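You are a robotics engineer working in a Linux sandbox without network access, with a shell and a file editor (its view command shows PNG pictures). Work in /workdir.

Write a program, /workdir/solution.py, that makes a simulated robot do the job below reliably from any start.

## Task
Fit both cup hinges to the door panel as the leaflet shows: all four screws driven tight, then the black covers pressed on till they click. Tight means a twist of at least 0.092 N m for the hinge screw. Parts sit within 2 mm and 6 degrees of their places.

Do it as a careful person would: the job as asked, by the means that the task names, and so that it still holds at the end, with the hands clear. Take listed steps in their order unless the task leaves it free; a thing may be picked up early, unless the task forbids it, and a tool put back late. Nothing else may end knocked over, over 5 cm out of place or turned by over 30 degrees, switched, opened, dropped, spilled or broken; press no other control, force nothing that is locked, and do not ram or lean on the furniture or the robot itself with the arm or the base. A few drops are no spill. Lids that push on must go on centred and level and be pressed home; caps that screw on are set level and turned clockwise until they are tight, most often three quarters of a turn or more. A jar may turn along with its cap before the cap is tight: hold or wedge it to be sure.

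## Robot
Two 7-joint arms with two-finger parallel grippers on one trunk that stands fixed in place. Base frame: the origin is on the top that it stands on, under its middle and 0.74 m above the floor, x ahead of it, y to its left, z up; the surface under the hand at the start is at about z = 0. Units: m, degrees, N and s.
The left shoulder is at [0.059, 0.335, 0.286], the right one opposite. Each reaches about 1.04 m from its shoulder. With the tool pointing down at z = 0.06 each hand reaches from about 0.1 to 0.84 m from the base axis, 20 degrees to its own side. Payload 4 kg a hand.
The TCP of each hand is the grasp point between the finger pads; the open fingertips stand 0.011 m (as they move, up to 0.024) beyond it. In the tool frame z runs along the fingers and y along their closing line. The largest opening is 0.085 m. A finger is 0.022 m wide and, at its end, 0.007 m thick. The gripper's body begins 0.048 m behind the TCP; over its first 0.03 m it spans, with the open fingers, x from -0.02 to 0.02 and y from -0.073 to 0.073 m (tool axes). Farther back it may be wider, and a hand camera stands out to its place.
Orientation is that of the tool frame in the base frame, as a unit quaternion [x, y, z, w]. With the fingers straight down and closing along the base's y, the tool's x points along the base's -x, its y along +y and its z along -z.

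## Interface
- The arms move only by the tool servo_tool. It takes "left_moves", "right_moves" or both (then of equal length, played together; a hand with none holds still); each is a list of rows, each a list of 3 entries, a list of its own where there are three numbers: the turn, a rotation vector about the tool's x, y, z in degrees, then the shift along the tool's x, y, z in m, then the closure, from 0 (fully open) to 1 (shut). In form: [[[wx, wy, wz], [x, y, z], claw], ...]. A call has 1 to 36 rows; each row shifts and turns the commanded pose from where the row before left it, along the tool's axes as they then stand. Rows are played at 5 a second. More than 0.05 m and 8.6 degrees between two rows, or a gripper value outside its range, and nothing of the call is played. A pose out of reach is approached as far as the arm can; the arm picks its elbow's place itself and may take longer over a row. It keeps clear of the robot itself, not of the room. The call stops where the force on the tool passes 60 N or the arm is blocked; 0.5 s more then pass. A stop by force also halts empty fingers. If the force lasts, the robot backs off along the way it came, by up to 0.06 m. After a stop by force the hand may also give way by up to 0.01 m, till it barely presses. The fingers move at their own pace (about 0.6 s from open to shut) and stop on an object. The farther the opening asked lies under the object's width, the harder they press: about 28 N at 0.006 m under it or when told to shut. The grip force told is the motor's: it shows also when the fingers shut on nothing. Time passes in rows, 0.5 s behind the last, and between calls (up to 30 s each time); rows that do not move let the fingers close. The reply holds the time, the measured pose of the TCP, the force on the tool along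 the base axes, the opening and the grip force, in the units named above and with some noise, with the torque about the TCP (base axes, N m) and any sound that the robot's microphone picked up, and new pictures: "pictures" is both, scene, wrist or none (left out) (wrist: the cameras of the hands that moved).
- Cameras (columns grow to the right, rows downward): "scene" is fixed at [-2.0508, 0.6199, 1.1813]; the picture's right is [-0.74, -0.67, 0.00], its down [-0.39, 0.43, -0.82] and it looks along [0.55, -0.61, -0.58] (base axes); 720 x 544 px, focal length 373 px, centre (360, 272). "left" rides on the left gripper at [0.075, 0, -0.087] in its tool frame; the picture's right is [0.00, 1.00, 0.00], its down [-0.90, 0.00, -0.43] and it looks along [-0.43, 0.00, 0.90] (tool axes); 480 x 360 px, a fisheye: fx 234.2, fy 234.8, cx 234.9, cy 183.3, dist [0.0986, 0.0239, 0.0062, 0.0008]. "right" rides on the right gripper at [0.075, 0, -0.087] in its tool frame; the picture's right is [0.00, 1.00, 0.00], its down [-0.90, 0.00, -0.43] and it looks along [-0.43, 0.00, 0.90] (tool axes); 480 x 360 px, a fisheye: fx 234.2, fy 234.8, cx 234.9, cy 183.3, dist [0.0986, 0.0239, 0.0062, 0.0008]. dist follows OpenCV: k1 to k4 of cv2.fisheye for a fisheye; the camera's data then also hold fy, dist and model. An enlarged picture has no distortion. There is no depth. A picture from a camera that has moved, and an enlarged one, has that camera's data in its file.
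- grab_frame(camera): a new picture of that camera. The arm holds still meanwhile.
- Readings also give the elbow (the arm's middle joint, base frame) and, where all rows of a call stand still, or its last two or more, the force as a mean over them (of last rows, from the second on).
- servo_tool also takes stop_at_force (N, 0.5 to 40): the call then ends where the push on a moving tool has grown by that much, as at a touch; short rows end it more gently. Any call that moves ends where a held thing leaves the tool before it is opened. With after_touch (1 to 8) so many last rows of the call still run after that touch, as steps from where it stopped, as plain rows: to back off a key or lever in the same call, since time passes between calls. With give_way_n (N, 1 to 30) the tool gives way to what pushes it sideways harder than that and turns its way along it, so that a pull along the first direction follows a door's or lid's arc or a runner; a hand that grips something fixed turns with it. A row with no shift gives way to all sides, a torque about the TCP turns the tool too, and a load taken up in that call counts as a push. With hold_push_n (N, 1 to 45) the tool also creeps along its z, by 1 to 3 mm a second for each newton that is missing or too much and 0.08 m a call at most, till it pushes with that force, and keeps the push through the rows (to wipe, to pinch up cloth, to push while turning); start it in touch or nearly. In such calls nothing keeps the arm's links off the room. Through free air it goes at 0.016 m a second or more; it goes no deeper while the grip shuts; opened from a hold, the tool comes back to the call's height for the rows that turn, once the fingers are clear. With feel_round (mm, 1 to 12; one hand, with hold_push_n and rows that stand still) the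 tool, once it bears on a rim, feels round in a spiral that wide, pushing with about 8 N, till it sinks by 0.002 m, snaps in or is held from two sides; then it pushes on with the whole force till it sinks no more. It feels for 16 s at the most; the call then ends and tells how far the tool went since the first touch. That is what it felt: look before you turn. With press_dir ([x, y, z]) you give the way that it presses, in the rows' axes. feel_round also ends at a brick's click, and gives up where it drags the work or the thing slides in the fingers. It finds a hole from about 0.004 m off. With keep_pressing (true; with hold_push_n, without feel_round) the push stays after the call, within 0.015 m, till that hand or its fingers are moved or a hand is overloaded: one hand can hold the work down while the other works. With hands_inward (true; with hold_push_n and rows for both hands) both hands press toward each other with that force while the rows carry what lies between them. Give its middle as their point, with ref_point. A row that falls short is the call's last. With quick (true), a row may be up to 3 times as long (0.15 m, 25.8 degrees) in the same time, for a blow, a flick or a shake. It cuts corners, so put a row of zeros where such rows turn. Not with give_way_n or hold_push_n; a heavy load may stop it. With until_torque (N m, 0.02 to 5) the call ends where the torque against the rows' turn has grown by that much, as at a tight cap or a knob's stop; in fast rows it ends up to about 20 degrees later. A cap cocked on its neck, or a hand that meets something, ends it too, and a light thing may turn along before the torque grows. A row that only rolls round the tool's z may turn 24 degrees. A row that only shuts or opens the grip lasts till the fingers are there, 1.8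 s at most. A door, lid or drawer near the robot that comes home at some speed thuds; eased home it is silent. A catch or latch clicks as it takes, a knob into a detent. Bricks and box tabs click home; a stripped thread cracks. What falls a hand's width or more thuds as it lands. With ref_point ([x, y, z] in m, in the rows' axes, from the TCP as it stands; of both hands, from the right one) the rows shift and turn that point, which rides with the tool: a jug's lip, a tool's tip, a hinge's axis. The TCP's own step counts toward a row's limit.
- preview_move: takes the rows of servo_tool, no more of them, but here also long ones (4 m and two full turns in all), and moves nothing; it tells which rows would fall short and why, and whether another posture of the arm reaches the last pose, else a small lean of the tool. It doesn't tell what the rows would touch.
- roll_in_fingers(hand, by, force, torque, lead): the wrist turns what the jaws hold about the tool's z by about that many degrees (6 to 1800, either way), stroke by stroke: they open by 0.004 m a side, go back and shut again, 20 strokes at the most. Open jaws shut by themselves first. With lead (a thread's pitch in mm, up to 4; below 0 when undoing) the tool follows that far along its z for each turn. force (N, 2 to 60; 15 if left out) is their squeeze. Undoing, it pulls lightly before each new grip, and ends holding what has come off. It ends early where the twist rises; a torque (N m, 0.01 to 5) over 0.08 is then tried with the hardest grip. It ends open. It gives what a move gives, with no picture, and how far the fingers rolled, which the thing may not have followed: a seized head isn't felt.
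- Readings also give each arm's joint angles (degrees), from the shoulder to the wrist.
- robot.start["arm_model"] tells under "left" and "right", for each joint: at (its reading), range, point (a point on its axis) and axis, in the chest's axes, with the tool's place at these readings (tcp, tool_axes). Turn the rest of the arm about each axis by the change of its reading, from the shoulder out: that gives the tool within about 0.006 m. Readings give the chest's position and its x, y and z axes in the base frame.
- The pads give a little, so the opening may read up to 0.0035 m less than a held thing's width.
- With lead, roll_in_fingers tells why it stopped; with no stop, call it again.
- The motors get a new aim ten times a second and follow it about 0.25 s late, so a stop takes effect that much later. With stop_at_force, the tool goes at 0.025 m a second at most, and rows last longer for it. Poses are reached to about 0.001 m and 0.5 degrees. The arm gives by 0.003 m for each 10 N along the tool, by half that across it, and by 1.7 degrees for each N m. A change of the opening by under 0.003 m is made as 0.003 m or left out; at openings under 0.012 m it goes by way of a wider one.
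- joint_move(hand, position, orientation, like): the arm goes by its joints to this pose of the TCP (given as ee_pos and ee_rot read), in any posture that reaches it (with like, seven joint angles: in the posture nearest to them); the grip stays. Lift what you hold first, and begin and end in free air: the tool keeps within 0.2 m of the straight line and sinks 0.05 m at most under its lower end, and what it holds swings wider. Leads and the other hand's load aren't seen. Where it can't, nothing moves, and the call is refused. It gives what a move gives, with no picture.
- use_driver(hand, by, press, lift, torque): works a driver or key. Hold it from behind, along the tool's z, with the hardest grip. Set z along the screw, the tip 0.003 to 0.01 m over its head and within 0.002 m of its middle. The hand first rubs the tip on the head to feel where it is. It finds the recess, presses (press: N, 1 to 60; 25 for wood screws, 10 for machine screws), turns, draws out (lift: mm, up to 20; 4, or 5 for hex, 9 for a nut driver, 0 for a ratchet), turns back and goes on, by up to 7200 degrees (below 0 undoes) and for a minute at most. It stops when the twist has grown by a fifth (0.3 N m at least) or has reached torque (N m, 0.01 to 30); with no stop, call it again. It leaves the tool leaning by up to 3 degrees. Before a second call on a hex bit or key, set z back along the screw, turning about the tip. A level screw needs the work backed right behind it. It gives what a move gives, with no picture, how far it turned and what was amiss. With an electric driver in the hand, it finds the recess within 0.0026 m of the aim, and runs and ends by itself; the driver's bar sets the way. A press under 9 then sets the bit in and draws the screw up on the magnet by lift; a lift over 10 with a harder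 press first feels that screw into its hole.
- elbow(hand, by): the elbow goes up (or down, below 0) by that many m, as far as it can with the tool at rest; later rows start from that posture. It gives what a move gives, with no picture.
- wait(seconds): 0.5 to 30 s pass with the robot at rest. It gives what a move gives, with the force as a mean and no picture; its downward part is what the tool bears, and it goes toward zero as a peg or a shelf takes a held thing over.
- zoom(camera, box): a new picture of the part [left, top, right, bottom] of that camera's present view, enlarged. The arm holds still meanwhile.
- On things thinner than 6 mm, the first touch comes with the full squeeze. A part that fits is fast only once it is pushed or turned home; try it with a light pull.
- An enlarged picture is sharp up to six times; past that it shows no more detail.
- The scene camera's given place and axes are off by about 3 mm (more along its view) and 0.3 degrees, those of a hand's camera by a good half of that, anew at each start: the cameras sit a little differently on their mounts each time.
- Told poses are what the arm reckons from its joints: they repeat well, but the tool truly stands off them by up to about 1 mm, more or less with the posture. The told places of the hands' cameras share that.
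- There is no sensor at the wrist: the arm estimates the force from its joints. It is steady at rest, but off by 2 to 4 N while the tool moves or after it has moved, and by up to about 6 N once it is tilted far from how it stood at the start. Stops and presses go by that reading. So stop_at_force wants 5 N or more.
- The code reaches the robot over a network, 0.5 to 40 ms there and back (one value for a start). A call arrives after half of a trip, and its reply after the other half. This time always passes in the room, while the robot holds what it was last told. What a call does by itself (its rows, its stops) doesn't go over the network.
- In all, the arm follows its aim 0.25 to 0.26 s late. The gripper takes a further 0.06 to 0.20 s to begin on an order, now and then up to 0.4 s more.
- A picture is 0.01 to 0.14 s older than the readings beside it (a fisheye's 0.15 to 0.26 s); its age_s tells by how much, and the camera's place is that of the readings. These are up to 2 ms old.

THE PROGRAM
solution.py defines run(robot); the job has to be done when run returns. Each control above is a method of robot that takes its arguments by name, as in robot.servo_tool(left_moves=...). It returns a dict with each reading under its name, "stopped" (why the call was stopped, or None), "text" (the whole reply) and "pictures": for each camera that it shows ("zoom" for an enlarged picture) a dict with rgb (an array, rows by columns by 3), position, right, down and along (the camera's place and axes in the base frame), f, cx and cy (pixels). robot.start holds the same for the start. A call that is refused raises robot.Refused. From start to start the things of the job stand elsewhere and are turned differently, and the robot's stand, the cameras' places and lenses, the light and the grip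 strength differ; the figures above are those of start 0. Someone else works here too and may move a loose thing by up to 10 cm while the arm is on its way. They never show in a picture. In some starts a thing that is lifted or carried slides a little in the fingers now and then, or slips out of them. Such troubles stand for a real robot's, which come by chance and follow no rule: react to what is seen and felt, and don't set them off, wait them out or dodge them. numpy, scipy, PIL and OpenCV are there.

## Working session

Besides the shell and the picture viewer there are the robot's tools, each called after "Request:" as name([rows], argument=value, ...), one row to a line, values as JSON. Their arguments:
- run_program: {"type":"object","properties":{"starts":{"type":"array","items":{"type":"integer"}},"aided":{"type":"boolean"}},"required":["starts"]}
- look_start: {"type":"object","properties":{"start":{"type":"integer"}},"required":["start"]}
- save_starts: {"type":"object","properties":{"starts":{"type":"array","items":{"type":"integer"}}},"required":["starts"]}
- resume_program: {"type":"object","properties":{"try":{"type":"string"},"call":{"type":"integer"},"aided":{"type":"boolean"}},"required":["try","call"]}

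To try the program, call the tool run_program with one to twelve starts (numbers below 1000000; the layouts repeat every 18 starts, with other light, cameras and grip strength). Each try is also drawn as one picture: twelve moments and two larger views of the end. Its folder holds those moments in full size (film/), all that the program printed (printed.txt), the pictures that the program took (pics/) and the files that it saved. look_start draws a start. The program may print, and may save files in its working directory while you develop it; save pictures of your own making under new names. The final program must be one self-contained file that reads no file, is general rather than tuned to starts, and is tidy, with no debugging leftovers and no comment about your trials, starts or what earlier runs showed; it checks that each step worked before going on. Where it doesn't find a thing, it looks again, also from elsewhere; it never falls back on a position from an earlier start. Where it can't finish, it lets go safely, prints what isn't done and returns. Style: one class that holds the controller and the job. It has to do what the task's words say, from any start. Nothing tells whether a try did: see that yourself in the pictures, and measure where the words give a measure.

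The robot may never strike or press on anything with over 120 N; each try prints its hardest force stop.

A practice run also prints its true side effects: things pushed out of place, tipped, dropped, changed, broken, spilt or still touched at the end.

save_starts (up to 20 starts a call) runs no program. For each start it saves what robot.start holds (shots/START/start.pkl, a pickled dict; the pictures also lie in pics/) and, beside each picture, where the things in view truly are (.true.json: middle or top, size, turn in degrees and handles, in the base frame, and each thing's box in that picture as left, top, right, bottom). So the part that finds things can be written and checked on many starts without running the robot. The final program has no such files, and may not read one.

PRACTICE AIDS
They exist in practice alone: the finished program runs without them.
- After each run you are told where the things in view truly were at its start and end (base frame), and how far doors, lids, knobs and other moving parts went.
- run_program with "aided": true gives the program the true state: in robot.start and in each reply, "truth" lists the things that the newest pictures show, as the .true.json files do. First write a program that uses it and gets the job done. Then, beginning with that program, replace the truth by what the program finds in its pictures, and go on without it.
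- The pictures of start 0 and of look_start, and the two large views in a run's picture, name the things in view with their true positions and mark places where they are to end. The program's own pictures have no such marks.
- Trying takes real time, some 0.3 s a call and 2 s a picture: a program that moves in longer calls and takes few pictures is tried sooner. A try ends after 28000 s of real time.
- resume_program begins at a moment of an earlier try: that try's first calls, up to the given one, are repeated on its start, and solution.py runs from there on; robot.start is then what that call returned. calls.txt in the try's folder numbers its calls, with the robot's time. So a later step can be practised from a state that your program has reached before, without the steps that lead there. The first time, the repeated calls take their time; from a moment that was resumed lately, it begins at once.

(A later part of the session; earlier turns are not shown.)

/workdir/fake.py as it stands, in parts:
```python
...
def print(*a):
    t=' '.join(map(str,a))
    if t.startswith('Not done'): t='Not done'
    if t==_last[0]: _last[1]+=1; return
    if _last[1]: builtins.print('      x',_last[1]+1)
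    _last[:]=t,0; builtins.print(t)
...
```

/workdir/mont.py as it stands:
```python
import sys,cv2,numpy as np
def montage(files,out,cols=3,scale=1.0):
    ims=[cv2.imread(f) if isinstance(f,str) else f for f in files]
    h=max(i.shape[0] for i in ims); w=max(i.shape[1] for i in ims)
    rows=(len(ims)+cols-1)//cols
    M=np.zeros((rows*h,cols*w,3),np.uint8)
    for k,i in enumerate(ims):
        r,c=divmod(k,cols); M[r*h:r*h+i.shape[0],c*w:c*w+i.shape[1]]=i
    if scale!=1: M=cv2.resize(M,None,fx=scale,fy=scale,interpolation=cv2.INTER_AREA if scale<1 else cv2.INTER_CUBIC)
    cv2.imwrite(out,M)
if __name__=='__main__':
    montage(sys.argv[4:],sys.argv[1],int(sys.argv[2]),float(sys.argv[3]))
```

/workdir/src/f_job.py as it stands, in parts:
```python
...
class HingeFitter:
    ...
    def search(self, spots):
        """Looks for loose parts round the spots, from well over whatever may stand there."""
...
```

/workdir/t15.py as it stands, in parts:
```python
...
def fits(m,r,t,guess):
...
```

```bash
cd /workdir && cat src/d_match.py && cat lg.sh sv.py tr.py res.py
```

```text
# ---------------------------------------------------------------- matching models to pictures

def edge_field(rgb, blur):
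    """Per pixel, the doubled direction of the colour gradient as a vector that is about 1 long
    on the crest of any clear edge, whatever its contrast."""
    light = np.log(rgb.astype(np.float32) + 25)
    soft = cv2.GaussianBlur(light, (0, 0), blur) - 0.7 * cv2.GaussianBlur(light, (0, 0), 2 * blur)
    across, along = cv2.Sobel(soft, -1, 1, 0), cv2.Sobel(soft, -1, 0, 1)
    field = np.dstack([(across ** 2 - along ** 2).sum(2), (2 * across * along).sum(2)])
    strength = np.sqrt(np.hypot(field[..., 0], field[..., 1]))
    reach = 2 * int(np.ceil(1.5 * blur)) + 1
    crest = cv2.dilate(strength, np.ones((reach, reach), np.uint8))
    floor = 1.5 * np.median(strength) + 0.12 / blur
    return field / (crest ** 2 + np.float32(floor ** 2))[..., None]


def edges_of(view, blur):
    if blur not in view.fields:
        view.fields[blur] = edge_field(view.rgb, blur) * (1 - view.blind[..., None])
    return view.fields[blur]


def hidden(points, eye, bodies):
    """Which points lie behind one of the convex bodies, seen from the eye."""
    behind = np.zeros(len(points), bool)
    for faces in bodies:
        outside = points @ faces[:, :3].T + faces[:, 3] + 0.05 * MM
        slope = (eye - points) @ faces[:, :3].T
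        crossing = -outside / np.where(np.abs(slope) < 1e-9, 1e-9, slope)
        enter, leave = np.where(slope < 0, crossing, 0).max(1), np.where(slope >= 0, crossing, 1).min(1)
        behind |= np.minimum(leave, 1) > np.maximum(enter, 0)
    return behind


def outline(model, frame, view, others=()):
    """The model's edge points that a view can show; others are (model, frame) in the way."""
    eye = apply(inverse(frame), view.frame[:3, 3])
    first, second = [((eye - model.points) * normal).sum(1) > 0 for normal in model.normals]
    index = np.flatnonzero((first != second) | (first & model.sharp))
    index = index[~hidden(model.points[index], eye, model.bodies)]
    for other, place in others:
        into = inverse(place) @ frame
        index = index[~hidden(apply(into, model.points[index]), apply(into, eye), other.bodies)]
    return model.points[index], model.steps[index], model.weights[index]


def doubled(steps, weights):
    """What edge_field holds on edges that run along the steps, times their length and weight."""
    x, y = steps[..., 0], steps[..., 1]
    return np.stack([y * y - x * x, -2 * x * y], -1) * (weights / (np.hypot(x, y) + 1e-9))[..., None]


def sample(image, pixels):
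    pixels = pixels.astype(np.float32)
    return cv2.remap(image, pixels[..., 0], pixels[..., 1], cv2.INTER_LINEAR)


def in_picture(view, pixels):
    inside = ((pixels > 2) & (pixels < np.array(view.rgb.shape[1::-1]) - 3)).all(-1)
    column, row = np.moveaxis(np.where(inside[..., None], pixels, 0).astype(int), -1, 0)
    return inside & (view.blind[row, column] == 0)


def agreement(model, frame, views, blur, others=(), share=0.7):
    """A function that tells, from 0 to 1, how well the model fits the views near this frame.
    It counts against the fit if less than the given share of the model is in the pictures."""
    seen, total, whole = [], 0.0, 0.0
    for view in views:
        points, steps, weights = outline(model, frame, view, others)
        pixels = project(view, apply(frame, points))
        wanted = doubled(project(view, apply(frame, points + steps)) - pixels, weights)
        shown, lengths = in_picture(view, pixels), np.linalg.norm(wanted, axis=1)
        total, whole = total + lengths[shown].sum(), whole + lengths.sum()
        if shown.any():
            seen.append((view, points[shown], wanted[shown]))

    def score(at):
        return sum((sample(edges_of(view, blur), project(view, apply(at, points))[None])[0] * wanted).sum()
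                   for view, points, wanted in seen) / max(total, share * whole, 1e-9)
    return score


def refine(model, frame, views, freedom='xyZ', axes=np.eye(4), others=(), blurs=(3, 1.5), share=0.7):
    """Slides and turns the model till it fits best. Small letters of freedom shift it along the
    given axes, capitals turn it about them. Gives the frame and the agreement."""
    radius = np.linalg.norm(model.points - model.middle, axis=1).max()
    pixel = np.linalg.norm(apply(frame, model.middle) - views[0].frame[:3, 3]) / views[0].focus[0]
    twists = np.eye(6)[['xyzXYZ'.index(letter) for letter in freedom]].reshape(-1, 2, 3)
    twists = twists @ axes[:3, :3].T * [[pixel], [1.5 * pixel / radius]]

    def moved(amounts):
        shift, turn = np.tensordot(amounts, twists, 1)
        step = np.eye(4)
        step[:3, :3] = cv2.Rodrigues(turn)[0]
        step[:3, 3] = shift + pivot - step[:3, :3] @ pivot
        return step @ frame

    for blur in blurs:
        score, pivot = agreement(model, frame, views, blur, others, share), apply(frame, model.middle)
        simplex = np.vstack([np.zeros(len(twists)), np.eye(len(twists)) * blur])
        best = optimize.minimize(lambda amounts: -score(moved(amounts)), simplex[0], method='Nelder-Mead',
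                                 options=dict(initial_simplex=simplex, xatol=0.1 * blur, fatol=1e-3))
        frame = moved(best.x)
    return frame, -best.fun


def flatten(view, plane, reach, step):
    """The view as a square map of the plane round its origin, and where it has no picture."""
    count = int(reach / step)
    x, y = np.meshgrid(*[np.arange(-count, count + 1) * step] * 2)
    pixels = project(view, apply(plane, np.dstack([x, y, 0 * x])))
    shrink = np.linalg.norm(pixels[count, count + 1] - pixels[count, count])
    rgb = cv2.GaussianBlur(view.rgb, (0, 0), 0.4 * shrink) if shrink > 1.5 else view.rgb
    return sample(rgb, pixels), ~in_picture(view, pixels)


def scan(model, frames, view, plane, reach, step, count):
    """Slides the model, in each of the frames, over the plane by up to reach.
    Gives the best few frames."""
    into = inverse(plane)
    eye = apply(into, view.frame[:3, 3])

    def cast(points):
        return (eye + (points - eye) * (eye[2] / (eye[2] - points[:, 2:])))[:, :2] / step

    stencils = []
    for frame in frames:
        points, steps, weights = outline(model, frame, view)
        spots = cast(apply(into @ frame, points))
        stencils.append((spots, doubled(cast(apply(into @ frame, points + steps)) - spots, weights)))
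    size = int(max(np.abs(spots).max(initial=0) for spots, _ in stencils)) + 2
    rgb, blank = flatten(view, plane, reach + size * step, step)
    field = edge_field(rgb, 1.2)
    field[ndimage.binary_dilation(blank, iterations=4)] = 0
    scores = []
    for spots, wanted in stencils:
        stencil = np.zeros((2 * size + 1, 2 * size + 1, 2), np.float32)
        column, row = (np.rint(spots).astype(int) + size).T
        np.add.at(stencil, (row, column), wanted / (np.linalg.norm(wanted, axis=1).sum() + 1e-9))
        scores.append(cv2.matchTemplate(field, stencil, cv2.TM_CCORR))
    scores = np.array(scores)
    crests = np.argwhere(scores == ndimage.maximum_filter(scores, (5, 9, 9), mode=('wrap', 'nearest', 'nearest')))
    crests = crests[np.argsort(-scores[tuple(crests.T)])[:count]]
    half = scores.shape[1] // 2
    return [shifted(frames[k], plane[:3, :2] @ [column - half, row - half] * step) for k, row, column in crests]


def best_fit(fits):
    return max(fits, key=lambda fit: fit[1], default=(None, 0.0))


def best_guess(model, guesses, views, freedom, blurs=(3, 1.5), **options):
    """Refines the model from those few of the guessed frames in which it fits best."""
    ranked = []
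    for _, group in groupby(guesses, lambda guess: guess[:3, :3].tobytes()):
        frames = list(group)
        score = agreement(model, frames[len(frames) // 2], views, blurs[0], options.get('others', ()), 0)
        ranked += [(score(frame), frame) for frame in frames]
    ranked.sort(key=lambda pair: -pair[0])
    return best_fit(refine(model, frame, views, freedom, blurs=blurs, **options) for _, frame in ranked[:5])


def footing(model, frame):
    """The frame on its support under a thing at rest."""
    return frame @ inverse(model.rest)


def sightings(model, point, yaw, view, reach, step, count):
    """Frames in which the model, at rest near a point of its support, might be what the view shows."""
    frames = [placed(point, yaw + turn) @ model.rest for turn in model.turns]
    return scan(getattr(model, 'coarse', model), frames, view, placed(point + UP * model.level), reach, step, count)


def match(model, frame, view, reach):
    """The best frame, and its agreement, of a model that is slid and turned on its support."""
    ground = footing(model, frame)
    guesses = sightings(model, ground[:3, 3], heading(ground[:3, 0]), view, reach, model.grain, 6)
    return best_fit(refine(model, guess, [view], blurs=(2.5, 1.5), share=model.share) for guess in guesses)


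def match_askew(model, frame, view):
    """Like match, but the thing may turn out to lie tilted or higher, on something else."""
    flat, score = match(model, frame, view, 0.017)
    sight = view.frame[:3, 3] - apply(flat, model.middle)
    askew = best_fit(refine(model, shifted(flat, sight * rise / sight[2]), [view], 'xyzXYZ', blurs=(5, 3, 1.5))
                     for rise in (-0.012, 0, 0.012))
    return askew if askew[1] > 1.2 * score else (flat, score)


def same_place(model, frame, other, place):
    """Whether two sightings are too near each other to be of two things."""
    return np.linalg.norm((apply(place, other.middle) - apply(frame, model.middle))[:2]) < 0.44 * model.size


def joined(parts, middle, reach):
    """One model of the edges that several (model, frame) have within reach of a middle."""
    points, steps, first, second, sharp, weights = [np.concatenate(column) for column in zip(*[
        (apply(frame, model.points), *[vectors @ frame[:3, :3].T for vectors in (model.steps, *model.normals)],
         model.sharp, model.weights) for model, frame in parts])]
    near = np.linalg.norm((points - middle) * [1, 1, 2], axis=1) < reach
    return Item(points=points[near], steps=steps[near], normals=(first[near], second[near]), sharp=sharp[near],
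                weights=weights[near], middle=middle,
                bodies=[faces @ inverse(frame) for model, frame in parts for faces in model.bodies])


def grid(reach, step):
    """Shifts by up to reach, which is given for x, y and z."""
    return np.array(list(product(*[np.arange(-int(limit / step), limit / step + 0.1) * step for limit in reach])))


def sweep(model, frames, views, reach):
    """Slides a wire model over the table in all views at once. Gives its best frame and agreement."""
    shifts, fits = grid(reach, 4 * MM), []
    for frame in frames:
        points, found, total = shifts[:, None] + apply(frame, model.points), 0.0, 0.0
        for view in views:
            pixels = project(view, points)
            steps = project(view, points + model.steps @ frame[:3, :3].T) - pixels
            shown = in_picture(view, pixels)
            found = found + (sample(edges_of(view, 1.5), pixels) * unit(doubled(steps, shown))).sum((1, 2))
            total = total + shown.sum(1)
        scores = found / (total + 0.2 * total.max() + 1)
        fits.append((shifted(frame, shifts[scores.argmax()]), scores.max()))
    return best_fit(fits)


def orange_handle(frame, views, reach):
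    """The frame near a given one in which the driver's handle covers most orange, and how much."""
    shifts = grid((reach, reach, 0), 4 * MM)
    inside = np.vstack([at_height(rectangle(38, 38), z) for z in range(118, 220, 20)])
    points, found, total = shifts[:, None] + apply(frame, inside), 0.0, 0.0
    for view in views:
        red, green, blue = view.rgb.astype(np.float32).transpose(2, 0, 1) + 10
        orange = ((red > 1.6 * green) & (red > 2.4 * blue) & (red > 90)).astype(np.float32)
        pixels = project(view, points)
        found = found + sample(cv2.blur(orange, (5, 5)), pixels).sum(1)
        total = total + in_picture(view, pixels).sum(1)
    scores = found / (total + len(inside))
    return shifted(frame, shifts[scores.argmax()]), scores.max()


def glitter(view, frame):
    """How much more detail there is inside a screw than in the rest of the picture."""
    soft = cv2.GaussianBlur(np.log(view.rgb.astype(np.float32).mean(2) + 25), (0, 0), 1)
    detail = np.hypot(cv2.Sobel(soft, -1, 1, 0), cv2.Sobel(soft, -1, 0, 1))
    inside = np.vstack([at_height(circle(2, corners=4), z) for z in np.arange(-13, 1, 0.25)])
    return np.median(sample(detail, project(view, apply(frame, inside))[None])) - np.median(detail)


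def leaning_screw(model, mouth, view):
    """The frame and agreement of a screw that leans with its tip in the mouth of a hole.
    Seen end on, it can't be told from the hole itself."""
    frame, _ = match(model, placed(mouth - UP * model.sunk) @ model.rest, view, 4 * MM)
    frame, score = refine(SCREW, frame, [view], 'xyXY', share=1)
    side_on = unit(view.frame[:3, 3] - frame[:3, 3]) @ frame[:3, 2] < 0.88
    return frame, score * side_on * (glitter(view, frame) > 0.1)


def specks(view, centre, reach, step=0.5 * MM):
    """Places of a screw's size that have detail in all directions, as (point, strength)."""
    rgb, blank = flatten(view, placed(centre), reach, step)
    light = np.log(cv2.GaussianBlur(rgb, (0, 0), 0.7) + np.float32(25)).mean(2)
    detail = np.sqrt(np.maximum(cv2.cornerMinEigenVal(light, 5), 0))
    detail = cv2.morphologyEx(detail, cv2.MORPH_OPEN, cv2.getStructuringElement(cv2.MORPH_ELLIPSE, (7, 7)))
    strength = 4 * cv2.GaussianBlur(detail, (0, 0), 5)
    crests = (strength == ndimage.maximum_filter(strength, 25)) & (strength > 0.07)
    crests &= ~ndimage.maximum_filter(blank, int(20 * MM / step), mode='constant', cval=True)
    return [(centre + np.append(crest[::-1] - len(blank) // 2, 0) * step, strength[tuple(crest)])
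            for crest in np.argwhere(crests)]
#!/bin/bash
# lg.sh RUN [from] [to] : condensed log
f=$(ls -d /workdir/runs/$1*|head -1)/log.txt
grep -v -E 'thing SCREW.* 0\.0[0-9] ' $f | grep -v -e 'thing PANEL' -e 'thing LEAF' -e 'thing RACK' -e 'thing SCREW_B' -e 'thing BLOCK' -e 'thing DRIVER' -e ' view ' -e 'look_at' -e ' choose ' -e '> release' -e '> locate' -e 'refine PANEL' -e 'sweep' -e '> park' -e '\* elbow' -e '> fetch' -e '> bring' -e '> take' -e '> withdraw' -e '\* servo_tool stop:  heard: None' -e ' text ' | awk -v a=${2:-0} -v b=${3:-99999} '$1>=a && $1<=b' | sed -e 's/stopped in row/row/; s/the force on the tool changed by as much as was asked; the//; s/heard: None//; s/turned None//; s/  */ /g; s/ from (.*//; s/ T \[.*//; s/\* servo_tool stop: row . of .*(/* (/' | cut -c1-${W:-170}
# sv.py RUN cols scale n1 n2 ... : montage of stored views, with the fits made on them ('-' prefix: no overlay)
from lib import *
run,cols,scale=sys.argv[1],int(sys.argv[2]),float(sys.argv[3]); R=views(run)
try: F=loadpk(rundir(run)+'/fits.pk')
except FileNotFoundError: F=[]
ims=[]
for a in sys.argv[4:]:
    n=abs(int(a)); r=R[n]; v=V_(r)
    items=[] if a[0]=='-' else [(globals()[f['model']],f['frame']) for f in F if f['n']==n and f['model'] in globals() and f['model'] not in ('ORANGE','joined')][-1:]
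    ims.append(draw(v,items,scale,text=f"{n} {r['ctx'][-1]}"))
h=max(i.shape[0] for i in ims); w=max(i.shape[1] for i in ims)
ims=[cv2.copyMakeBorder(i,0,h-i.shape[0],0,w-i.shape[1],0) for i in ims]
while len(ims)%cols: ims.append(ims[0]*0)
cv2.imwrite('pics/m1.png',np.vstack([np.hstack(ims[k:k+cols]) for k in range(0,len(ims),cols)]))
# tr.py RUN name [a b]: changes of the truth for things whose name contains `name`
from lib import *
R=views(sys.argv[1]); last=None; a,b=(int(x) for x in (sys.argv[3:5] or (0,9999)))
for n,r in R.items():
    s=sorted((*[round(c*1000) for c in t['centre']],round(t['yaw']),t['tilt']) for t in r['truth'] if sys.argv[2] in t['name'] and 'yaw' in t)
    if s and s!=last and a<=n<=b: print(n,'c%d'%r['call'],r['ctx'][-1],*s)
    last=s or last
# res.py RUNPREFIX : troubles per run
import sys,glob,re,collections
for d in sorted(glob.glob('/workdir/runs/'+sys.argv[1]+'*')):
    L=open(d+'/log.txt').read().split('\n'); out=[]
    for l in L:
        if '!! TROUBLE' in l or 'Traceback' in l or '!! preview' in l or 'press_from_above' in l: out.append(l.split()[0].split('.')[0]+':'+re.sub(r'.*(TROUBLE in|!!|>) ?','',l).replace('the ','')[:48])
    print(d[-10:],L[-2].split()[0],'FALSE',sum('FALSE from locate' in l for l in L),'grip',max(map(float,re.findall(r'grip ([\d.]+)',' '.join(L))),default=0),'|',' | '.join(out[:14]),'...%d'%len(out) if len(out)>14 else '')
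```

```bash
cd /workdir && grep -n "TROUBLE" runs/033_start73/log.txt | cut -c1-200 | head -30; ls runs/033_start73 | head; grep -n "TROUBLE" runs/033_start78/log.txt | cut -c1-200 | head -8
```

```text
276: 422.4 c245  !! TROUBLE in insert : the screw did not go in
296: 440.8 c262  !! TROUBLE in insert : the screw did not go in
442: 665.4 c387  !! TROUBLE in insert : the screw did not go in
559: 837.9 c468  !! TROUBLE in drive_screw : the screw was not driven home
596: 881.0 c489  !! TROUBLE in drive_screw : the screw was not driven home
633: 963.0 c512  !! TROUBLE in drive_screw : the screw was not driven home
670:1006.4 c533  !! TROUBLE in drive_screw : the screw was not driven home
735:1126.6 c580  !! TROUBLE in drive_screw : the screw was not driven home
772:1182.4 c611  !! TROUBLE in drive_screw : the screw was not driven home
809:1224.7 c632  !! TROUBLE in drive_screw : the screw was not driven home
846:1272.3 c654  !! TROUBLE in drive_screw : the screw was not driven home
864:1296.2 c667  !! TROUBLE in insert : the driver did not go in
901:1389.5 c686  !! TROUBLE in drive_screw : the screw was not driven home
938:1429.0 c705  !! TROUBLE in drive_screw : the screw was not driven home
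975:1472.3 c726  !! TROUBLE in drive_screw : the screw was not driven home
1012:1516.2 c745  !! TROUBLE in drive_screw : the screw was not driven home
1077:1657.0 c797  !! TROUBLE in drive_screw : the screw was not driven home
1114:1706.8 c818  !! TROUBLE in drive_screw : the screw was not driven home
1151:1754.5 c839  !! TROUBLE in drive_screw : the screw was not driven home
1188:1805.1 c863  !! TROUBLE in drive_screw : the screw was not driven home
calls.txt
film
film.png
fits.pk
log.txt
pics
printed.txt
solution.py
views.pk
100: 124.2 c79   !! TROUBLE in insert : the hinge did not go in
117: 132.2 c88   !! TROUBLE in feel : the hinge slipped out of the fingers
182: 204.1 c122  !! TROUBLE in insert : the hinge did not go in
261: 256.4 c151  !! TROUBLE in fetch : no way to take the hinge was found
265: 256.4 c151  !! TROUBLE in fetch : no way to take the hinge was found
269: 256.4 c151  !! TROUBLE in fetch : no way to take the hinge was found
273: 256.4 c151  !! TROUBLE in fetch : no way to take the hinge was found
456: 401.9 c229  !! TROUBLE in fetch : no way to take the hinge was found
```

```bash
cd /workdir && W=150 ./lg.sh 033_start73 395 560 | head -90
```

```text
 396.7 c228 feel False (373.9 -51.5 44.3|-149 54) F [0.3, -0.8, 2.3] load None
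 402.1 c232 hold True (-8.5 0.0 21.8|180.0 -25.0 180.0) off (0.3 0.0 0.1|0.0 0.0 0.0) open 0.0089 grip 34.7
 412.5 c236 at l (437.6 3.3 72.7|30 -25) J [24, 56, -55, 99, 75, 74, 40]
 412.5 c237 fit v52 best_guess SCREW (452.3 11.8 56.8|29.8 -0.1 2.4) 0.26 from 
 412.5 c237 hold True (-8.6 0.1 21.6|-180.0 -25.0 -177.6) off (0.3 0.1 0.2|-0.0 0.0 2.5) open 0.0089 grip 34.7
 412.5 c239 fit v54 best_guess joined (402.0 48.6 0.0|-1.2 0.0 0.0) 0.37 from 
 412.5 c239 fit v54 refine joined (403.6 48.4 -1.5|-1.0 0.0 0.0) 0.40
 412.5 c239 fit v54 refine joined (403.5 48.9 -1.5|-0.8 0.0 0.0) 0.50
 417.1 c241 feel False (455.6 -22.6 51.0|29 -25) F [-0.8, -0.8, 2.7] load (470.6 -14.8 35.0|29.3 0.2 0.2)
 418.2 c242 hover True (455.7 -22.5 51.0|29 -25) F [-0.8, -0.9, 2.8] load (470.7 -14.7 35.0|29.3 0.2 0.2)
 419.5 c243 * servo_tool stop: row 4 (left hand): c (455.4 -22.7 51.0|29 -25) F [0.1, -0.2, 1.9]
 420.6 c244 feel True (455.6 -22.7 51.0|29 -25) F [0.3, -0.4, 1.5] load (470.7 -14.9 35.1|29.3 0.0 -0.2)
 422.4 c245 !! TROUBLE in insert : the screw did not go in
 422.4 c245 > stand_screw l the left screw of the right hinge
 426.6 c249 at l (440.6 3.7 70.0|29 -25) J [23, 56, -55, 102, 77, 71, 38]
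 426.6 c250 fit v55 best_guess SCREW (455.7 11.4 54.1|29.0 -0.1 -0.2) 0.26 from 
 426.6 c250 hold True (-8.6 0.1 21.6|-180.0 -25.0 -177.7) off (0.3 0.1 0.3|-0.0 0.0 2.3) open 0.0089 grip 35.5
 426.6 c252 fit v57 best_guess joined (401.1 47.6 0.0|-0.7 0.0 0.0) 0.39 from 
 426.6 c252 fit v57 refine joined (403.6 48.3 -1.6|-1.2 0.0 0.0) 0.41
 426.6 c252 fit v57 refine joined (403.8 49.2 -1.6|-1.2 0.0 0.0) 0.48
 430.9 c254 feel False (455.5 -22.4 50.8|29 -25) F [-0.6, 0.4, 3.3] load (470.6 -14.7 34.8|29.0 0.1 -0.2)
 436.5 c259 hover True (455.0 -22.9 50.8|29 -25) F [-2.2, 1.6, 5.3] load (470.1 -15.1 34.9|29.0 -0.1 0.2)
 438.0 c260 * servo_tool stop: row 5 (left hand): c (454.8 -23.0 50.8|29 -25) F [-1.1, 1.2, 2.2]
 439.1 c261 feel True (455.1 -23.1 50.8|29 -25) F [-1.0, 1.2, 1.8] load (470.2 -15.3 34.9|29.0 -0.2 0.2)
 440.8 c262 !! TROUBLE in insert : the screw did not go in
 440.8 c262 > start_afresh l
 440.8 c262 >> put_aside l
 440.8 c262 >>> set_down l
 452.0 c266 at l (377.0 -49.7 70.5|-148 54) J [86, 57, 13, 90, 45, 64, -140]
 455.4 c268 feel False (376.7 -51.4 44.5|-148 54) F [-0.1, 0.9, 1.0] load (387.1 -44.6 24.9|-152.0 79.0 -1.9)
 456.5 c269 hover True (376.0 -50.3 44.5|-147 54) F [1.7, -0.2, -0.8] load (386.5 -43.6 24.8|-149.2 79.0 0.5)
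 458.2 c270 * servo_tool stop: row 6 (left hand): c (376.2 -50.1 42.5|-147 54) F [0.5, 0.9, 1.0]
 459.3 c271 feel True (376.2 -50.1 42.5|-147 54) F [0.4, 0.9, 0.7] load (386.7 -43.4 22.8|-149.2 79.0 0.5)
 471.9 c276 at l (268.0 629.4 349.4|-125 0) J [-25, 7, 36, 92, -5, 82, 6]
 475.1 c278 * joint_move stop: (268.8 629.7 349.4|-125 0) F [-0.6, -0.6, -1.1]
 475.1 c278 > stand_screw l the left screw of the right hinge
 482.4 c280 at l (472.3 -4.8 118.2|90 -18) J [31, 54, -32, 67, 36, 83, 24]
 482.4 c282 fit v59 best_guess joined (401.5 48.4 0.0|-1.0 0.0 0.0) 0.49 from 
 482.4 c282 fit v59 refine joined (401.5 48.6 -0.4|-1.0 0.0 0.0) 0.48
 482.4 c282 fit v59 refine joined (401.7 49.3 -0.4|-1.4 0.0 0.0) 0.54
 482.4 c283 fit v60 best_guess SCREW (468.3 -15.3 25.6|-1.2 0.0 0.0) 0.08 from 
 482.4 c283 screw seat (0.3 -0.5 8.0|-0.0 0.0 0.0)
 482.4 c283 > stand_screw l the right screw of the left hinge
 489.1 c286 at l (346.4 -40.0 71.7|-180 17) J [73, 36, 16, 111, 12, 26, -71]
 489.1 c287 fit v61 match SCREW (386.8 -43.8 22.0|-148.9 79.0 -0.0) 0.21
 489.1 c287 glitter 0.334
 499.4 c290 at l (267.0 629.8 350.6|-125 -0) J [-14, 8, 50, 92, -7, 83, 9]
 503.2 c292 * joint_move stop: (268.5 630.1 349.7|-125 -0) F [-1.0, 0.2, -2.2]
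 514.1 c296 at l (374.7 -51.2 68.5|-149 62) J [75, 63, -11, 88, 64, 83, -155]
 514.1 c297 fit v62 match SCREW (386.5 -43.5 22.0|-146.9 79.0 0.0) 0.23
 514.1 c297 glitter 0.332
 518.1 c299 feel False (373.3 -52.2 41.2|-147 62) F [0.4, -0.1, 0.7] load None
 527.8 c307 hold True (-8.4 0.0 21.4|180.0 -17.0 180.0) off (0.2 0.0 0.2|0.0 0.0 0.0) open 0.0089 grip 34.9
 536.5 c309 at l (473.0 76.7 73.3|29 -17) J [3, 60, -69, 104, 78, 75, 51]
 536.5 c310 fit v63 best_guess SCREW (485.5 83.6 54.6|28.7 0.0 0.4) 0.24 from 
 536.5 c310 hold True (-8.2 0.0 22.1|180.0 -17.0 -179.7) off (0.2 0.0 -0.4|0.0 -0.0 0.3) open 0.0089 grip 34.7
 536.5 c312 fit v65 best_guess joined (401.5 49.0 0.0|-1.1 0.0 0.0) 0.42 from 
 536.5 c312 fit v65 refine joined (401.6 49.3 -0.2|-1.1 0.0 0.0) 0.41
 536.5 c312 fit v65 refine joined (401.8 48.9 -0.2|-0.9 0.0 0.0) 0.54
 540.8 c314 feel False (457.9 102.4 54.9|29 -17) F [-0.7, 2.3, -0.1] load (470.4 109.4 36.2|29.1 0.0 0.2)
 547.5 c320 hover True (458.3 103.4 54.1|29 -17) F [-0.4, -0.5, 0.7] load (470.8 110.3 35.4|29.2 0.0 -0.2)
 550.0 c321 * servo_tool stop: row 10 (left hand): (458.5 103.1 50.0|29 -17) F [-0.2, -1.3, 2.0]
 551.1 c322 feel True (458.5 103.1 50.0|29 -17) F [-0.2, -1.0, 1.7] load (471.0 110.0 31.3|29.2 0.0 -0.2)
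 555.8 c327 fit v67 best_guess joined (401.4 49.4 0.0|-1.3 0.0 0.0) 0.36 from 
 555.8 c327 fit v67 refine joined (401.3 49.3 0.1|-1.3 0.0 0.0) 0.34
 555.8 c327 fit v67 refine joined (401.3 49.8 0.1|-1.2 0.0 0.0) 0.38
 555.8 c328 fit v68 best_guess SCREW (469.9 109.8 32.1|-1.1 0.0 0.0) 0.23 from 
 555.8 c328 screw seat (-0.6 -1.1 14.0|-0.0 0.0 0.0)
 555.8 c328 > stand_screw l the left screw of the left hinge
```

```bash
cd /workdir && cat > st1.py <<'E'
# st1.py PREFIX.. : per screw insertion: pitch, panel fits (flat / with z), outcome
import sys,glob,re
num=r'(-?[\d.]+)'
for pre in sys.argv[1:]:
  for d in sorted(glob.glob('/workdir/runs/'+pre+'*')):
    L=open(d+'/log.txt').read().split('\n'); ctx=''; fits=[]; 
    for i,l in enumerate(L):
        m=re.search(r' > (\w+)',l)
        if m: ctx=m.group(1)
        m=re.search(r'(best_guess|refine) joined \(%s %s %s\|%s .*?\) %s'%(num,num,num,num,num),l)
        if m: fits.append([float(x) for x in m.groups()[1:]])
        if ctx=='stand_screw' and 'hover' in l and 'load (' in l and re.search(r'\|[-\d.]+ -?0\.\d -?0\.\d\)',l.split('load')[1]):
            nxt=[x for x in L[i+1:i+8] if 'feel' in x or 'TROUBLE' in x]
            bad=any('did not go in' in x for x in L[i+1:i+9])
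            pitch=re.search(r'\|(-?\d+) (-?\d+)\)',l).groups()
            a,b,c=fits[-3:]
            z=re.search(r'load \(%s %s %s'%(num,num,num),nxt[0]).group(3) if nxt and 'load (' in nxt[0] else ''
            print(d[-2:],l.split()[0],'pitch',pitch[1],'z',b[2],'dxy %.1f %.1f'%(c[0]-a[0],c[1]-a[1]),'sc',a[4],b[4],c[4],'stop',z,'MISS' if bad else '')
E
python3 st1.py 032 033
```

```text
72 238.5 pitch -25 z 0.2 dxy -0.4 -0.1 sc 0.58 0.6 0.52 stop 32.7 
72 369.4 pitch -17 z 0.4 dxy 0.5 1.0 sc 0.41 0.42 0.55 stop 32.0 
72 461.5 pitch -25 z 0.3 dxy 0.3 -0.6 sc 0.43 0.44 0.5 stop 31.8 
72 548.9 pitch -25 z -0.1 dxy 0.6 -0.2 sc 0.51 0.54 0.55 stop 32.1 
73 303.2 pitch -25 z -0.6 dxy 0.6 -0.5 sc 0.51 0.49 0.52 stop 31.8 
73 418.2 pitch -25 z -1.5 dxy 1.5 0.3 sc 0.37 0.4 0.5 stop 35.1 MISS
73 436.5 pitch -25 z -1.6 dxy 2.7 1.6 sc 0.39 0.41 0.48 stop 34.9 MISS
73 547.5 pitch -17 z -0.2 dxy 0.3 -0.1 sc 0.42 0.41 0.54 stop 31.3 
73 661.0 pitch -25 z -1.5 dxy 2.3 0.5 sc 0.51 0.54 0.59 stop 34.6 MISS
73 677.7 pitch -25 z -0.9 dxy 1.6 -0.5 sc 0.4 0.44 0.58 stop 31.8 
74 202.4 pitch -17 z 0.5 dxy 0.3 0.7 sc 0.65 0.67 0.61 stop 31.6 
74 322.3 pitch -17 z -1.3 dxy 2.5 0.6 sc 0.4 0.43 0.6 stop 31.2 
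74 514.5 pitch -25 z 0.1 dxy 0.9 -0.8 sc 0.58 0.58 0.6 stop 34.2 MISS
74 540.3 pitch -25 z 0.2 dxy 1.0 -1.1 sc 0.59 0.57 0.59 stop 34.2 MISS
74 638.3 pitch -25 z 1.1 dxy 0.3 -1.8 sc 0.42 0.41 0.51 stop 31.4 
74 792.2 pitch -25 z 0.7 dxy -0.5 0.1 sc 0.48 0.48 0.53 stop 34.8 MISS
74 816.1 pitch -25 z -0.4 dxy 2.5 -1.5 sc 0.44 0.42 0.57 stop 32.4 
75 332.9 pitch -17 z -0.6 dxy 0.5 0.2 sc 0.5 0.48 0.47 stop 31.6 
75 479.6 pitch -17 z -1.3 dxy 3.3 0.3 sc 0.35 0.39 0.48 stop 30.9 
75 591.9 pitch -17 z -2.6 dxy 1.9 -1.3 sc 0.37 0.4 0.41 stop 33.7 MISS
75 626.5 pitch -17 z -0.3 dxy 2.6 -2.2 sc 0.42 0.38 0.47 stop 30.4 
75 739.0 pitch -25 z -0.9 dxy 1.9 -0.6 sc 0.43 0.49 0.5 stop 30.8 
76 235.8 pitch -17 z -0.0 dxy 0.3 0.5 sc 0.55 0.56 0.57 stop 31.7 
76 376.1 pitch -17 z -0.3 dxy 0.7 0.4 sc 0.44 0.47 0.59 stop 31.4 
76 472.1 pitch -17 z 0.4 dxy 0.0 -0.5 sc 0.49 0.49 0.56 stop 31.9 
76 517.0 pitch -25 z -0.4 dxy 0.6 0.1 sc 0.45 0.46 0.55 stop 31.3 
77 278.0 pitch -17 z -0.2 dxy -0.3 0.1 sc 0.61 0.58 0.54 stop 31.1 
77 402.6 pitch -17 z -0.6 dxy -0.2 -1.4 sc 0.44 0.42 0.52 stop 31.7 
77 513.3 pitch -17 z -0.2 dxy 0.6 -0.3 sc 0.53 0.5 0.54 stop 31.1 
77 666.4 pitch -17 z 0.3 dxy 0.3 -0.2 sc 0.5 0.47 0.53 stop 31.6 
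79 281.0 pitch -17 z 0.3 dxy -0.2 0.0 sc 0.57 0.54 0.58 stop 31.5 
79 460.7 pitch -17 z 0.4 dxy 0.7 1.3 sc 0.42 0.41 0.58 stop 32.1 
79 517.8 pitch 60 z 0.5 dxy 0.1 0.9 sc 0.37 0.36 0.46 stop 17.9 
79 631.3 pitch -25 z -0.8 dxy 0.1 1.1 sc 0.5 0.48 0.51 stop 31.8 
79 853.0 pitch -25 z -1.1 dxy 1.6 0.0 sc 0.48 0.5 0.6 stop 31.8 
80 285.1 pitch -17 z 0.3 dxy -0.3 0.2 sc 0.55 0.55 0.57 stop 31.8 
80 393.4 pitch -17 z 0.1 dxy -0.6 -0.4 sc 0.43 0.44 0.63 stop 32.3 
80 500.6 pitch -17 z 0.3 dxy 0.8 -1.0 sc 0.49 0.48 0.56 stop 34.8 MISS
80 526.2 pitch -17 z -0.0 dxy 1.2 -1.1 sc 0.63 0.64 0.61 stop 31.5 
80 658.1 pitch -17 z 0.1 dxy -1.1 1.2 sc 0.5 0.48 0.56 stop 31.9 
82 330.8 pitch -17 z -0.7 dxy 0.6 0.3 sc 0.47 0.47 0.5 stop 31.5 
82 452.7 pitch -17 z -0.3 dxy 1.0 0.6 sc 0.39 0.4 0.54 stop 31.4 
82 655.0 pitch -17 z -0.6 dxy 1.4 0.2 sc 0.45 0.44 0.53 stop 30.3 
82 756.9 pitch -17 z -0.6 dxy 0.6 0.6 sc 0.48 0.48 0.57 stop 31.3 
84 418.6 pitch -17 z -0.1 dxy -1.5 -0.9 sc 0.52 0.49 0.5 stop 33.6 MISS
84 432.6 pitch -17 z -0.8 dxy 1.0 0.5 sc 0.51 0.49 0.51 stop 33.6 MISS
84 570.8 pitch -17 z -0.7 dxy 1.4 1.0 sc 0.51 0.48 0.5 stop 31.1 
84 685.3 pitch -17 z 0.1 dxy 1.7 1.6 sc 0.41 0.39 0.54 stop 31.5 
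84 873.9 pitch -17 z 0.5 dxy 0.2 -0.6 sc 0.5 0.5 0.55 stop 31.6 
84 979.6 pitch -17 z 0.0 dxy -1.5 1.7 sc 0.52 0.52 0.58 stop 31.9 
85 265.2 pitch -17 z 0.2 dxy -0.3 0.1 sc 0.56 0.55 0.54 stop 34.9 MISS
85 291.4 pitch -17 z 0.4 dxy 0.2 0.6 sc 0.54 0.53 0.58 stop 32.4 
85 350.2 pitch -17 z 0.7 dxy 0.3 1.2 sc 0.43 0.44 0.53 stop 31.8 
85 488.1 pitch -17 z 0.4 dxy -0.2 -0.4 sc 0.5 0.51 0.51 stop 32.1 
85 554.2 pitch -25 z -0.3 dxy 0.3 0.1 sc 0.46 0.46 0.54 stop 32.0 
87 270.4 pitch -17 z 0.6 dxy -0.3 0.3 sc 0.51 0.51 0.54 stop 31.8 
87 376.0 pitch -17 z 0.7 dxy -0.3 0.9 sc 0.41 0.45 0.57 stop 31.7 
87 511.3 pitch -17 z 1.2 dxy -1.1 -0.7 sc 0.46 0.49 0.58 stop 32.3 
87 580.0 pitch -17 z 0.9 dxy -1.2 -0.1 sc 0.54 0.56 0.64 stop 32.2 
```

```bash
cd /workdir && W=170 ./lg.sh 033_start73 770 900 | head -50; grep -n "use_driver" -A1 runs/033_start73/log.txt | cut -c1-420 | head -12
```

```text
 771.3 c447 fit v89 best_guess DRIVER (467.8 -60.2 62.6|-149.8 -0.1 -0.4) 0.51 from 
 771.3 c447 hold True (-2.1 -0.5 198.2|0.0 0.1 -179.8) off (-0.1 0.5 0.8|-0.0 -0.1 0.2) open 0.0421 grip 34.5
 771.3 c447 > drive_screw l the left screw of the right hinge
 776.7 c451 at l (483.7 -16.7 258.7|-2 -0) J [21, 40, -38, 66, 24, 82, 126]
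 776.7 c453 fit v91 best_guess DRIVER (484.4 -16.8 60.5|178.3 -0.5 0.1) 0.48 from 
 776.7 c453 hold True (-0.3 -0.5 198.2|0.0 0.6 -179.8) off (1.7 0.5 0.8|-0.0 -0.6 0.2) open 0.0421 grip 34.9
 776.7 c455 fit v93 best_guess joined (400.8 47.6 0.0|-1.3 0.0 0.0) 0.52 from 
 776.7 c455 fit v93 refine joined (400.9 47.5 -0.7|-1.3 0.0 0.0) 0.52
 776.7 c455 fit v93 refine joined (401.9 48.2 -0.7|-1.7 0.0 0.0) 0.39
 776.7 c456 fit v94 best_guess SCREW (467.1 -16.0 20.3|-1.6 0.0 0.0) 0.20 from 
 776.7 c456 screw seat (-0.8 0.2 3.0|0.0 0.0 0.0)
 782.4 c458 feel False (465.9 -17.0 227.4|-1 -0) F [-0.7, -0.3, -1.9] load (467.4 -16.3 29.2|178.9 -0.3 -0.2)
 783.5 c459 hover True (463.1 -16.2 227.8|-1 -1) F [-1.5, -1.4, -3.2] load (467.4 -16.0 29.7|178.7 0.5 -0.0)
 828.7 c460 * use_driver stop: the force on the tool passed its limit at 60 N (the readings are from after the stop); the turned 0.0 (464.8 -19.7 204.8|-0 -1) F [-1.0, -0
 837.9 c468 fit v96 best_guess DRIVER (468.9 -15.6 58.3|179.5 0.6 -1.2) 0.41 from 
 837.9 c468 hold True (-1.5 1.4 187.4|0.0 0.1 179.6) off (0.5 -1.4 11.6|-0.0 -0.1 -0.4) open 0.0424 grip 34.4
 837.9 c468 !! TROUBLE in drive_screw : the screw was not driven home
 837.9 c468 > drive_screw l the left screw of the right hinge
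 842.6 c472 at l (481.9 -16.9 243.1|-2 -0) J [20, 40, -38, 69, 24, 78, 126]
 842.6 c474 fit v98 best_guess DRIVER (484.5 -16.8 55.7|178.1 0.3 -0.0) 0.43 from 
 842.6 c474 hold True (-1.5 1.3 187.4|-0.0 0.1 179.7) off (0.5 -1.3 11.6|0.0 -0.1 -0.3) open 0.0424 grip 34.7
 842.6 c476 fit v100 best_guess joined (400.9 47.7 0.0|-1.3 0.0 0.0) 0.57 from 
 842.6 c476 fit v100 refine joined (400.9 47.7 0.3|-1.3 0.0 0.0) 0.56
 842.6 c476 fit v100 refine joined (400.6 47.4 0.3|-1.1 0.0 0.0) 0.47
 842.6 c477 fit v101 best_guess SCREW (467.0 -15.5 21.3|-1.0 0.0 0.0) 0.18 from 
 842.6 c477 screw seat (-0.4 0.8 3.0|0.0 0.0 0.0)
 848.1 c479 feel False (466.0 -15.1 217.6|-1 0) F [0.0, -0.3, -1.5] load (466.8 -15.4 30.2|178.6 -0.3 0.1)
 849.2 c480 hover True (464.0 -16.0 217.8|-1 -0) F [0.3, -0.7, -3.3] load (466.6 -15.9 30.4|178.6 0.3 -0.0)
 871.7 c481 * use_driver stop: the force on the tool passed its limit at 60 N (the readings are from after the stop); the turned 0.0 (467.1 -16.1 205.4|-1 -0) F [-0.4, -1
 881.0 c489 fit v103 best_guess DRIVER (473.4 -15.3 46.5|179.2 1.5 -0.1) 0.28 from 
 881.0 c489 hold True (-5.3 2.6 198.7|0.0 -1.2 179.3) off (-3.3 -2.6 0.3|-0.0 1.2 -0.7) open 0.0432 grip 34.5
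 881.0 c489 !! TROUBLE in drive_screw : the screw was not driven home
 881.0 c489 > drive_screw l the left screw of the right hinge
 886.2 c493 at l (480.7 -7.1 254.6|29 1) J [21, 37, -32, 69, 18, 78, 99]
 886.2 c495 fit v105 best_guess DRIVER (478.9 -7.9 63.4|-150.9 -1.2 -0.1) 0.32 from 
 886.2 c495 hold True (-1.9 2.7 191.2|-0.0 0.0 179.2) off (0.1 -2.7 7.8|0.0 -0.0 -0.8) open 0.0432 grip 34.7
 886.2 c497 fit v107 best_guess joined (400.7 47.4 0.0|-1.2 0.0 0.0) 0.55 from 
 886.2 c497 fit v107 refine joined (400.6 47.5 0.4|-1.2 0.0 0.0) 0.53
 886.2 c497 fit v107 refine joined (400.3 47.0 0.4|-1.0 0.0 0.0) 0.49
 886.2 c498 fit v108 best_guess SCREW (466.7 -16.0 21.4|-0.9 0.0 0.0) 0.18 from 
 886.2 c498 screw seat (-0.5 0.8 3.0|0.0 0.0 0.0)
 892.3 c500 feel False (464.6 -16.6 221.8|29 -0) F [-1.4, -1.8, -1.3] load (467.0 -15.2 30.6|-150.9 0.2 -0.0)
 895.6 c503 hover True (465.8 -16.1 221.5|29 0) F [-0.1, -0.6, -2.7] load (466.4 -15.5 30.3|-150.9 -0.3 -0.1)
509: 762.0 c439     * use_driver stop: the twist has grown heard: click turned 0.0 (466.1 -62.6 219.5|30 -0) F [-0.2, -1.1, -5.9] T [0.16, -0.11, 0.08] open 0.0421
510- 762.0 c439     text time: 762.0 left_ee_pos: [0.4661, -0.0626, 0.2195] left_ee_rot: [-0.261, 0.965, 0.005, -0.001] left_ {'stopped': 'the twist has grown', 'time': 762.0, 'heard': 'click', 'turned': 0.0}
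--
545: 828.7 c460     * use_driver stop: the force on the tool passed its limit at 60 N (the readings are from after the stop); the heard: None turned 0.0 (464.8 -19.7 204.8|-0 -1) F [-1.0, -0.5, -2.6] T [-0.02, -0.22, -0.03] open 0.0424
546- 828.7 c460     text time: 828.7 left_ee_pos: [0.4648, -0.0197, 0.2048] left_ee_rot: [0.004, 1.0, 0.007, 0.006] left_forc {'stopped': 'the force on the tool passed its limit at 60 N (the readings are from after the stop); the commanded pose is now the measured one', 'time': 828.7, 'stops so far': '1, the hardest at 60 N', 'turned': 0.0}
--
582: 871.7 c481     * use_driver stop: the force on the tool passed its limit at 60 N (the readings are from after the stop); the heard: None turned 0.0 (467.1 -16.1 205.4|-1 -0) F [-0.4, -1.5, -3.7] T [0.07, -0.14, -0.05] open 0.0432
583- 871.7 c481     text time: 871.7 left_ee_pos: [0.4671, -0.0161, 0.2054] left_ee_rot: [0.007, 1.0, -0.005, 0.004] left_for {'stopped': 'the force on the tool passed its limit at 60 N (the readings are from after the stop); the commanded pose is now the measured one', 'time': 871.7, 'stops so far': '2, the hardest at 60 N', 'turned': 0.0}
--
619: 953.1 c504     * use_driver stop: the force on the tool passed its limit at 60 N (the readings are from after the stop); the heard: None turned 0.0 (466.6 -12.0 205.2|29 -0) F [-0.7, 0.7, -4.9] T [-0.07, -0.12, 0.05] open 0.0429
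620- 953.1 c504     text time: 953.1 left_ee_pos: [0.4666, -0.012, 0.2052] left_ee_rot: [-0.254, 0.967, -0.015, 0.004] left_f {'stopped': 'the force on the tool passed its limit at 60 N (the readings are from after the stop); the commanded pose is now the measured one', 'time': 953.1, 'stops so far': '3, the hardest at 60 N', 'turned': 0.0}
--
```

```bash
cd /workdir && cat lib.py; sed -n 1,200p dev/log.py | grep -n "def \|fits\|views" | head -40
```

```text
import glob,pickle,time,json,os,sys
for f in sorted(glob.glob('/workdir/src/[a-m]_*.py')): exec(compile(open(f).read(),f,'exec'))
from mont import montage
np.set_printoptions(precision=4,suppress=True,linewidth=170)
def old(run,n): return as_view(pickle.load(open(glob.glob(f'runs/{run}*/v{n:03d}_*.pkl')[0],'rb'))['pic'])
def draw(view,items,scale=2,others=(),text=''):
    im=cv2.resize(view.rgb[...,::-1],None,fx=scale,fy=scale,interpolation=cv2.INTER_CUBIC)
    for k,(m,f) in enumerate(items):
        p,_,_=outline(m,f,view,others)
        for u in (project(view,apply(f,p))+0.5)*scale-0.5:
            if abs(u).max()<5000: cv2.circle(im,(int(u[0]*16),int(u[1]*16)),12,(0,255,0),-1,cv2.LINE_AA,4)
    cv2.putText(im,text,(3,14),0,0.5,(0,255,255),1)
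    return im
def desc(f): return (f[:3,3]*1000).round(2).tolist(), Rotation.from_matrix(f[:3,:3]).as_euler('ZYX',degrees=True).round(1).tolist()
def rec(run): return pickle.load(open(glob.glob(f'runs/{run}*/views.pkl')[0],'rb'))
def ground(v,z,px=(240,240)):
    d=v.frame[:3,:3]@np.array([*((np.array(px)-v.centre)/v.focus),1]); return v.frame[:3,3]+d*(z-v.frame[2,3])/d[2]
def truth(V,name):
    return list({tuple(t['centre']):t for v in V for t in v['truth'] if t['name'].startswith(name)}.values())
def loadpk(path):
    out=[]
    with open(path,'rb') as f:
        while True:
            try: out.append(pickle.load(f))
            except EOFError: return out
def rundir(run): return sorted(glob.glob(f'/workdir/runs/{run}*'))[0]
def views(run):
    R={r['n']:r for r in loadpk(rundir(run)+'/views.pk')}
    return R
def V_(r,mask=True,load=False):
    front=[(fingers(round(r['opening']/MM)),r['tool'])] if mask else []
    if load and r['load']: front.append((globals()[r['load']],r['tool']@r['hold']))
    return as_view({**r['pic'],'rgb':cv2.imdecode(r['pic']['rgb'],1)[...,::-1]},r['cam'] if 'cam' in r else told_camera(r['pic'])@placed(r['offset']),front)
RUNS=lambda p:[d[len('/workdir/runs/'):] for d in sorted(glob.glob('/workdir/runs/'+p+'*'))]
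def job_at(r,drop=()):
    """A HingeFitter without a robot that knows what the run knew at a view."""
    g=globals(); g.setdefault('HINGE1',HINGES[1]); g.setdefault('HINGE2',HINGES[2])
    j=HingeFitter.__new__(HingeFitter); j.things=[]; j.mirages=[]; j.missed_at=[]; j.load=None; j.setbacks=0
    j.cups=[Item(seat=placed((x*MM,y*MM,CUP_FLOOR)),hinge=None) for x,y in CUPS]; j.holes=[Item(cup=c,y=y,screw=None) for c in j.cups for y in HOLES_Y]
    for m,f,s in r['things']:
        if m in drop and s is None: continue
        t=j.add(g[m],f); t.seat=s
        if m=='PANEL': j.panel=t
        if m=='WALL': j.wall=t
        if m=='HINGE' and s is not None: j.cups[int(s[1,3]>0)].hinge=t
    return j
7:def _w(*a):
10:def _d(f): return '(%.1f %.1f %.1f|%.1f %.1f %.1f)' % (*(f[:3, 3] * 1000), *Rotation.from_matrix(f[:3, :3]).as_euler('ZYX', degrees=True))
11:def _p(f): return '(%.1f %.1f %.1f|%.0f %.0f)' % (*(f[:3, 3] * 1000), *tool_pose(f)[3:])
12:def _name(m): return next((k for k, v in globals().items() if v is m and k.isupper()), 'joined')
14:def _wrap(name):
17:    def g(self, *a, **k):
40:def _call(self, name, **k):
48:        with open('views.pk', 'ab') as f: pickle.dump(rec, f)
59:def _wrapf(name):
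61:    def g(*a, **k):
68:            with open('fits.pk', 'ab') as o: pickle.dump(dict(n=_N[1], ctx=list(_CTX), model=m, frame=r[0], score=r[1], guess=a[1] if isinstance(a[1], np.ndarray) else None), o)
73:def glitter(*a):
76:def run(robot):
```

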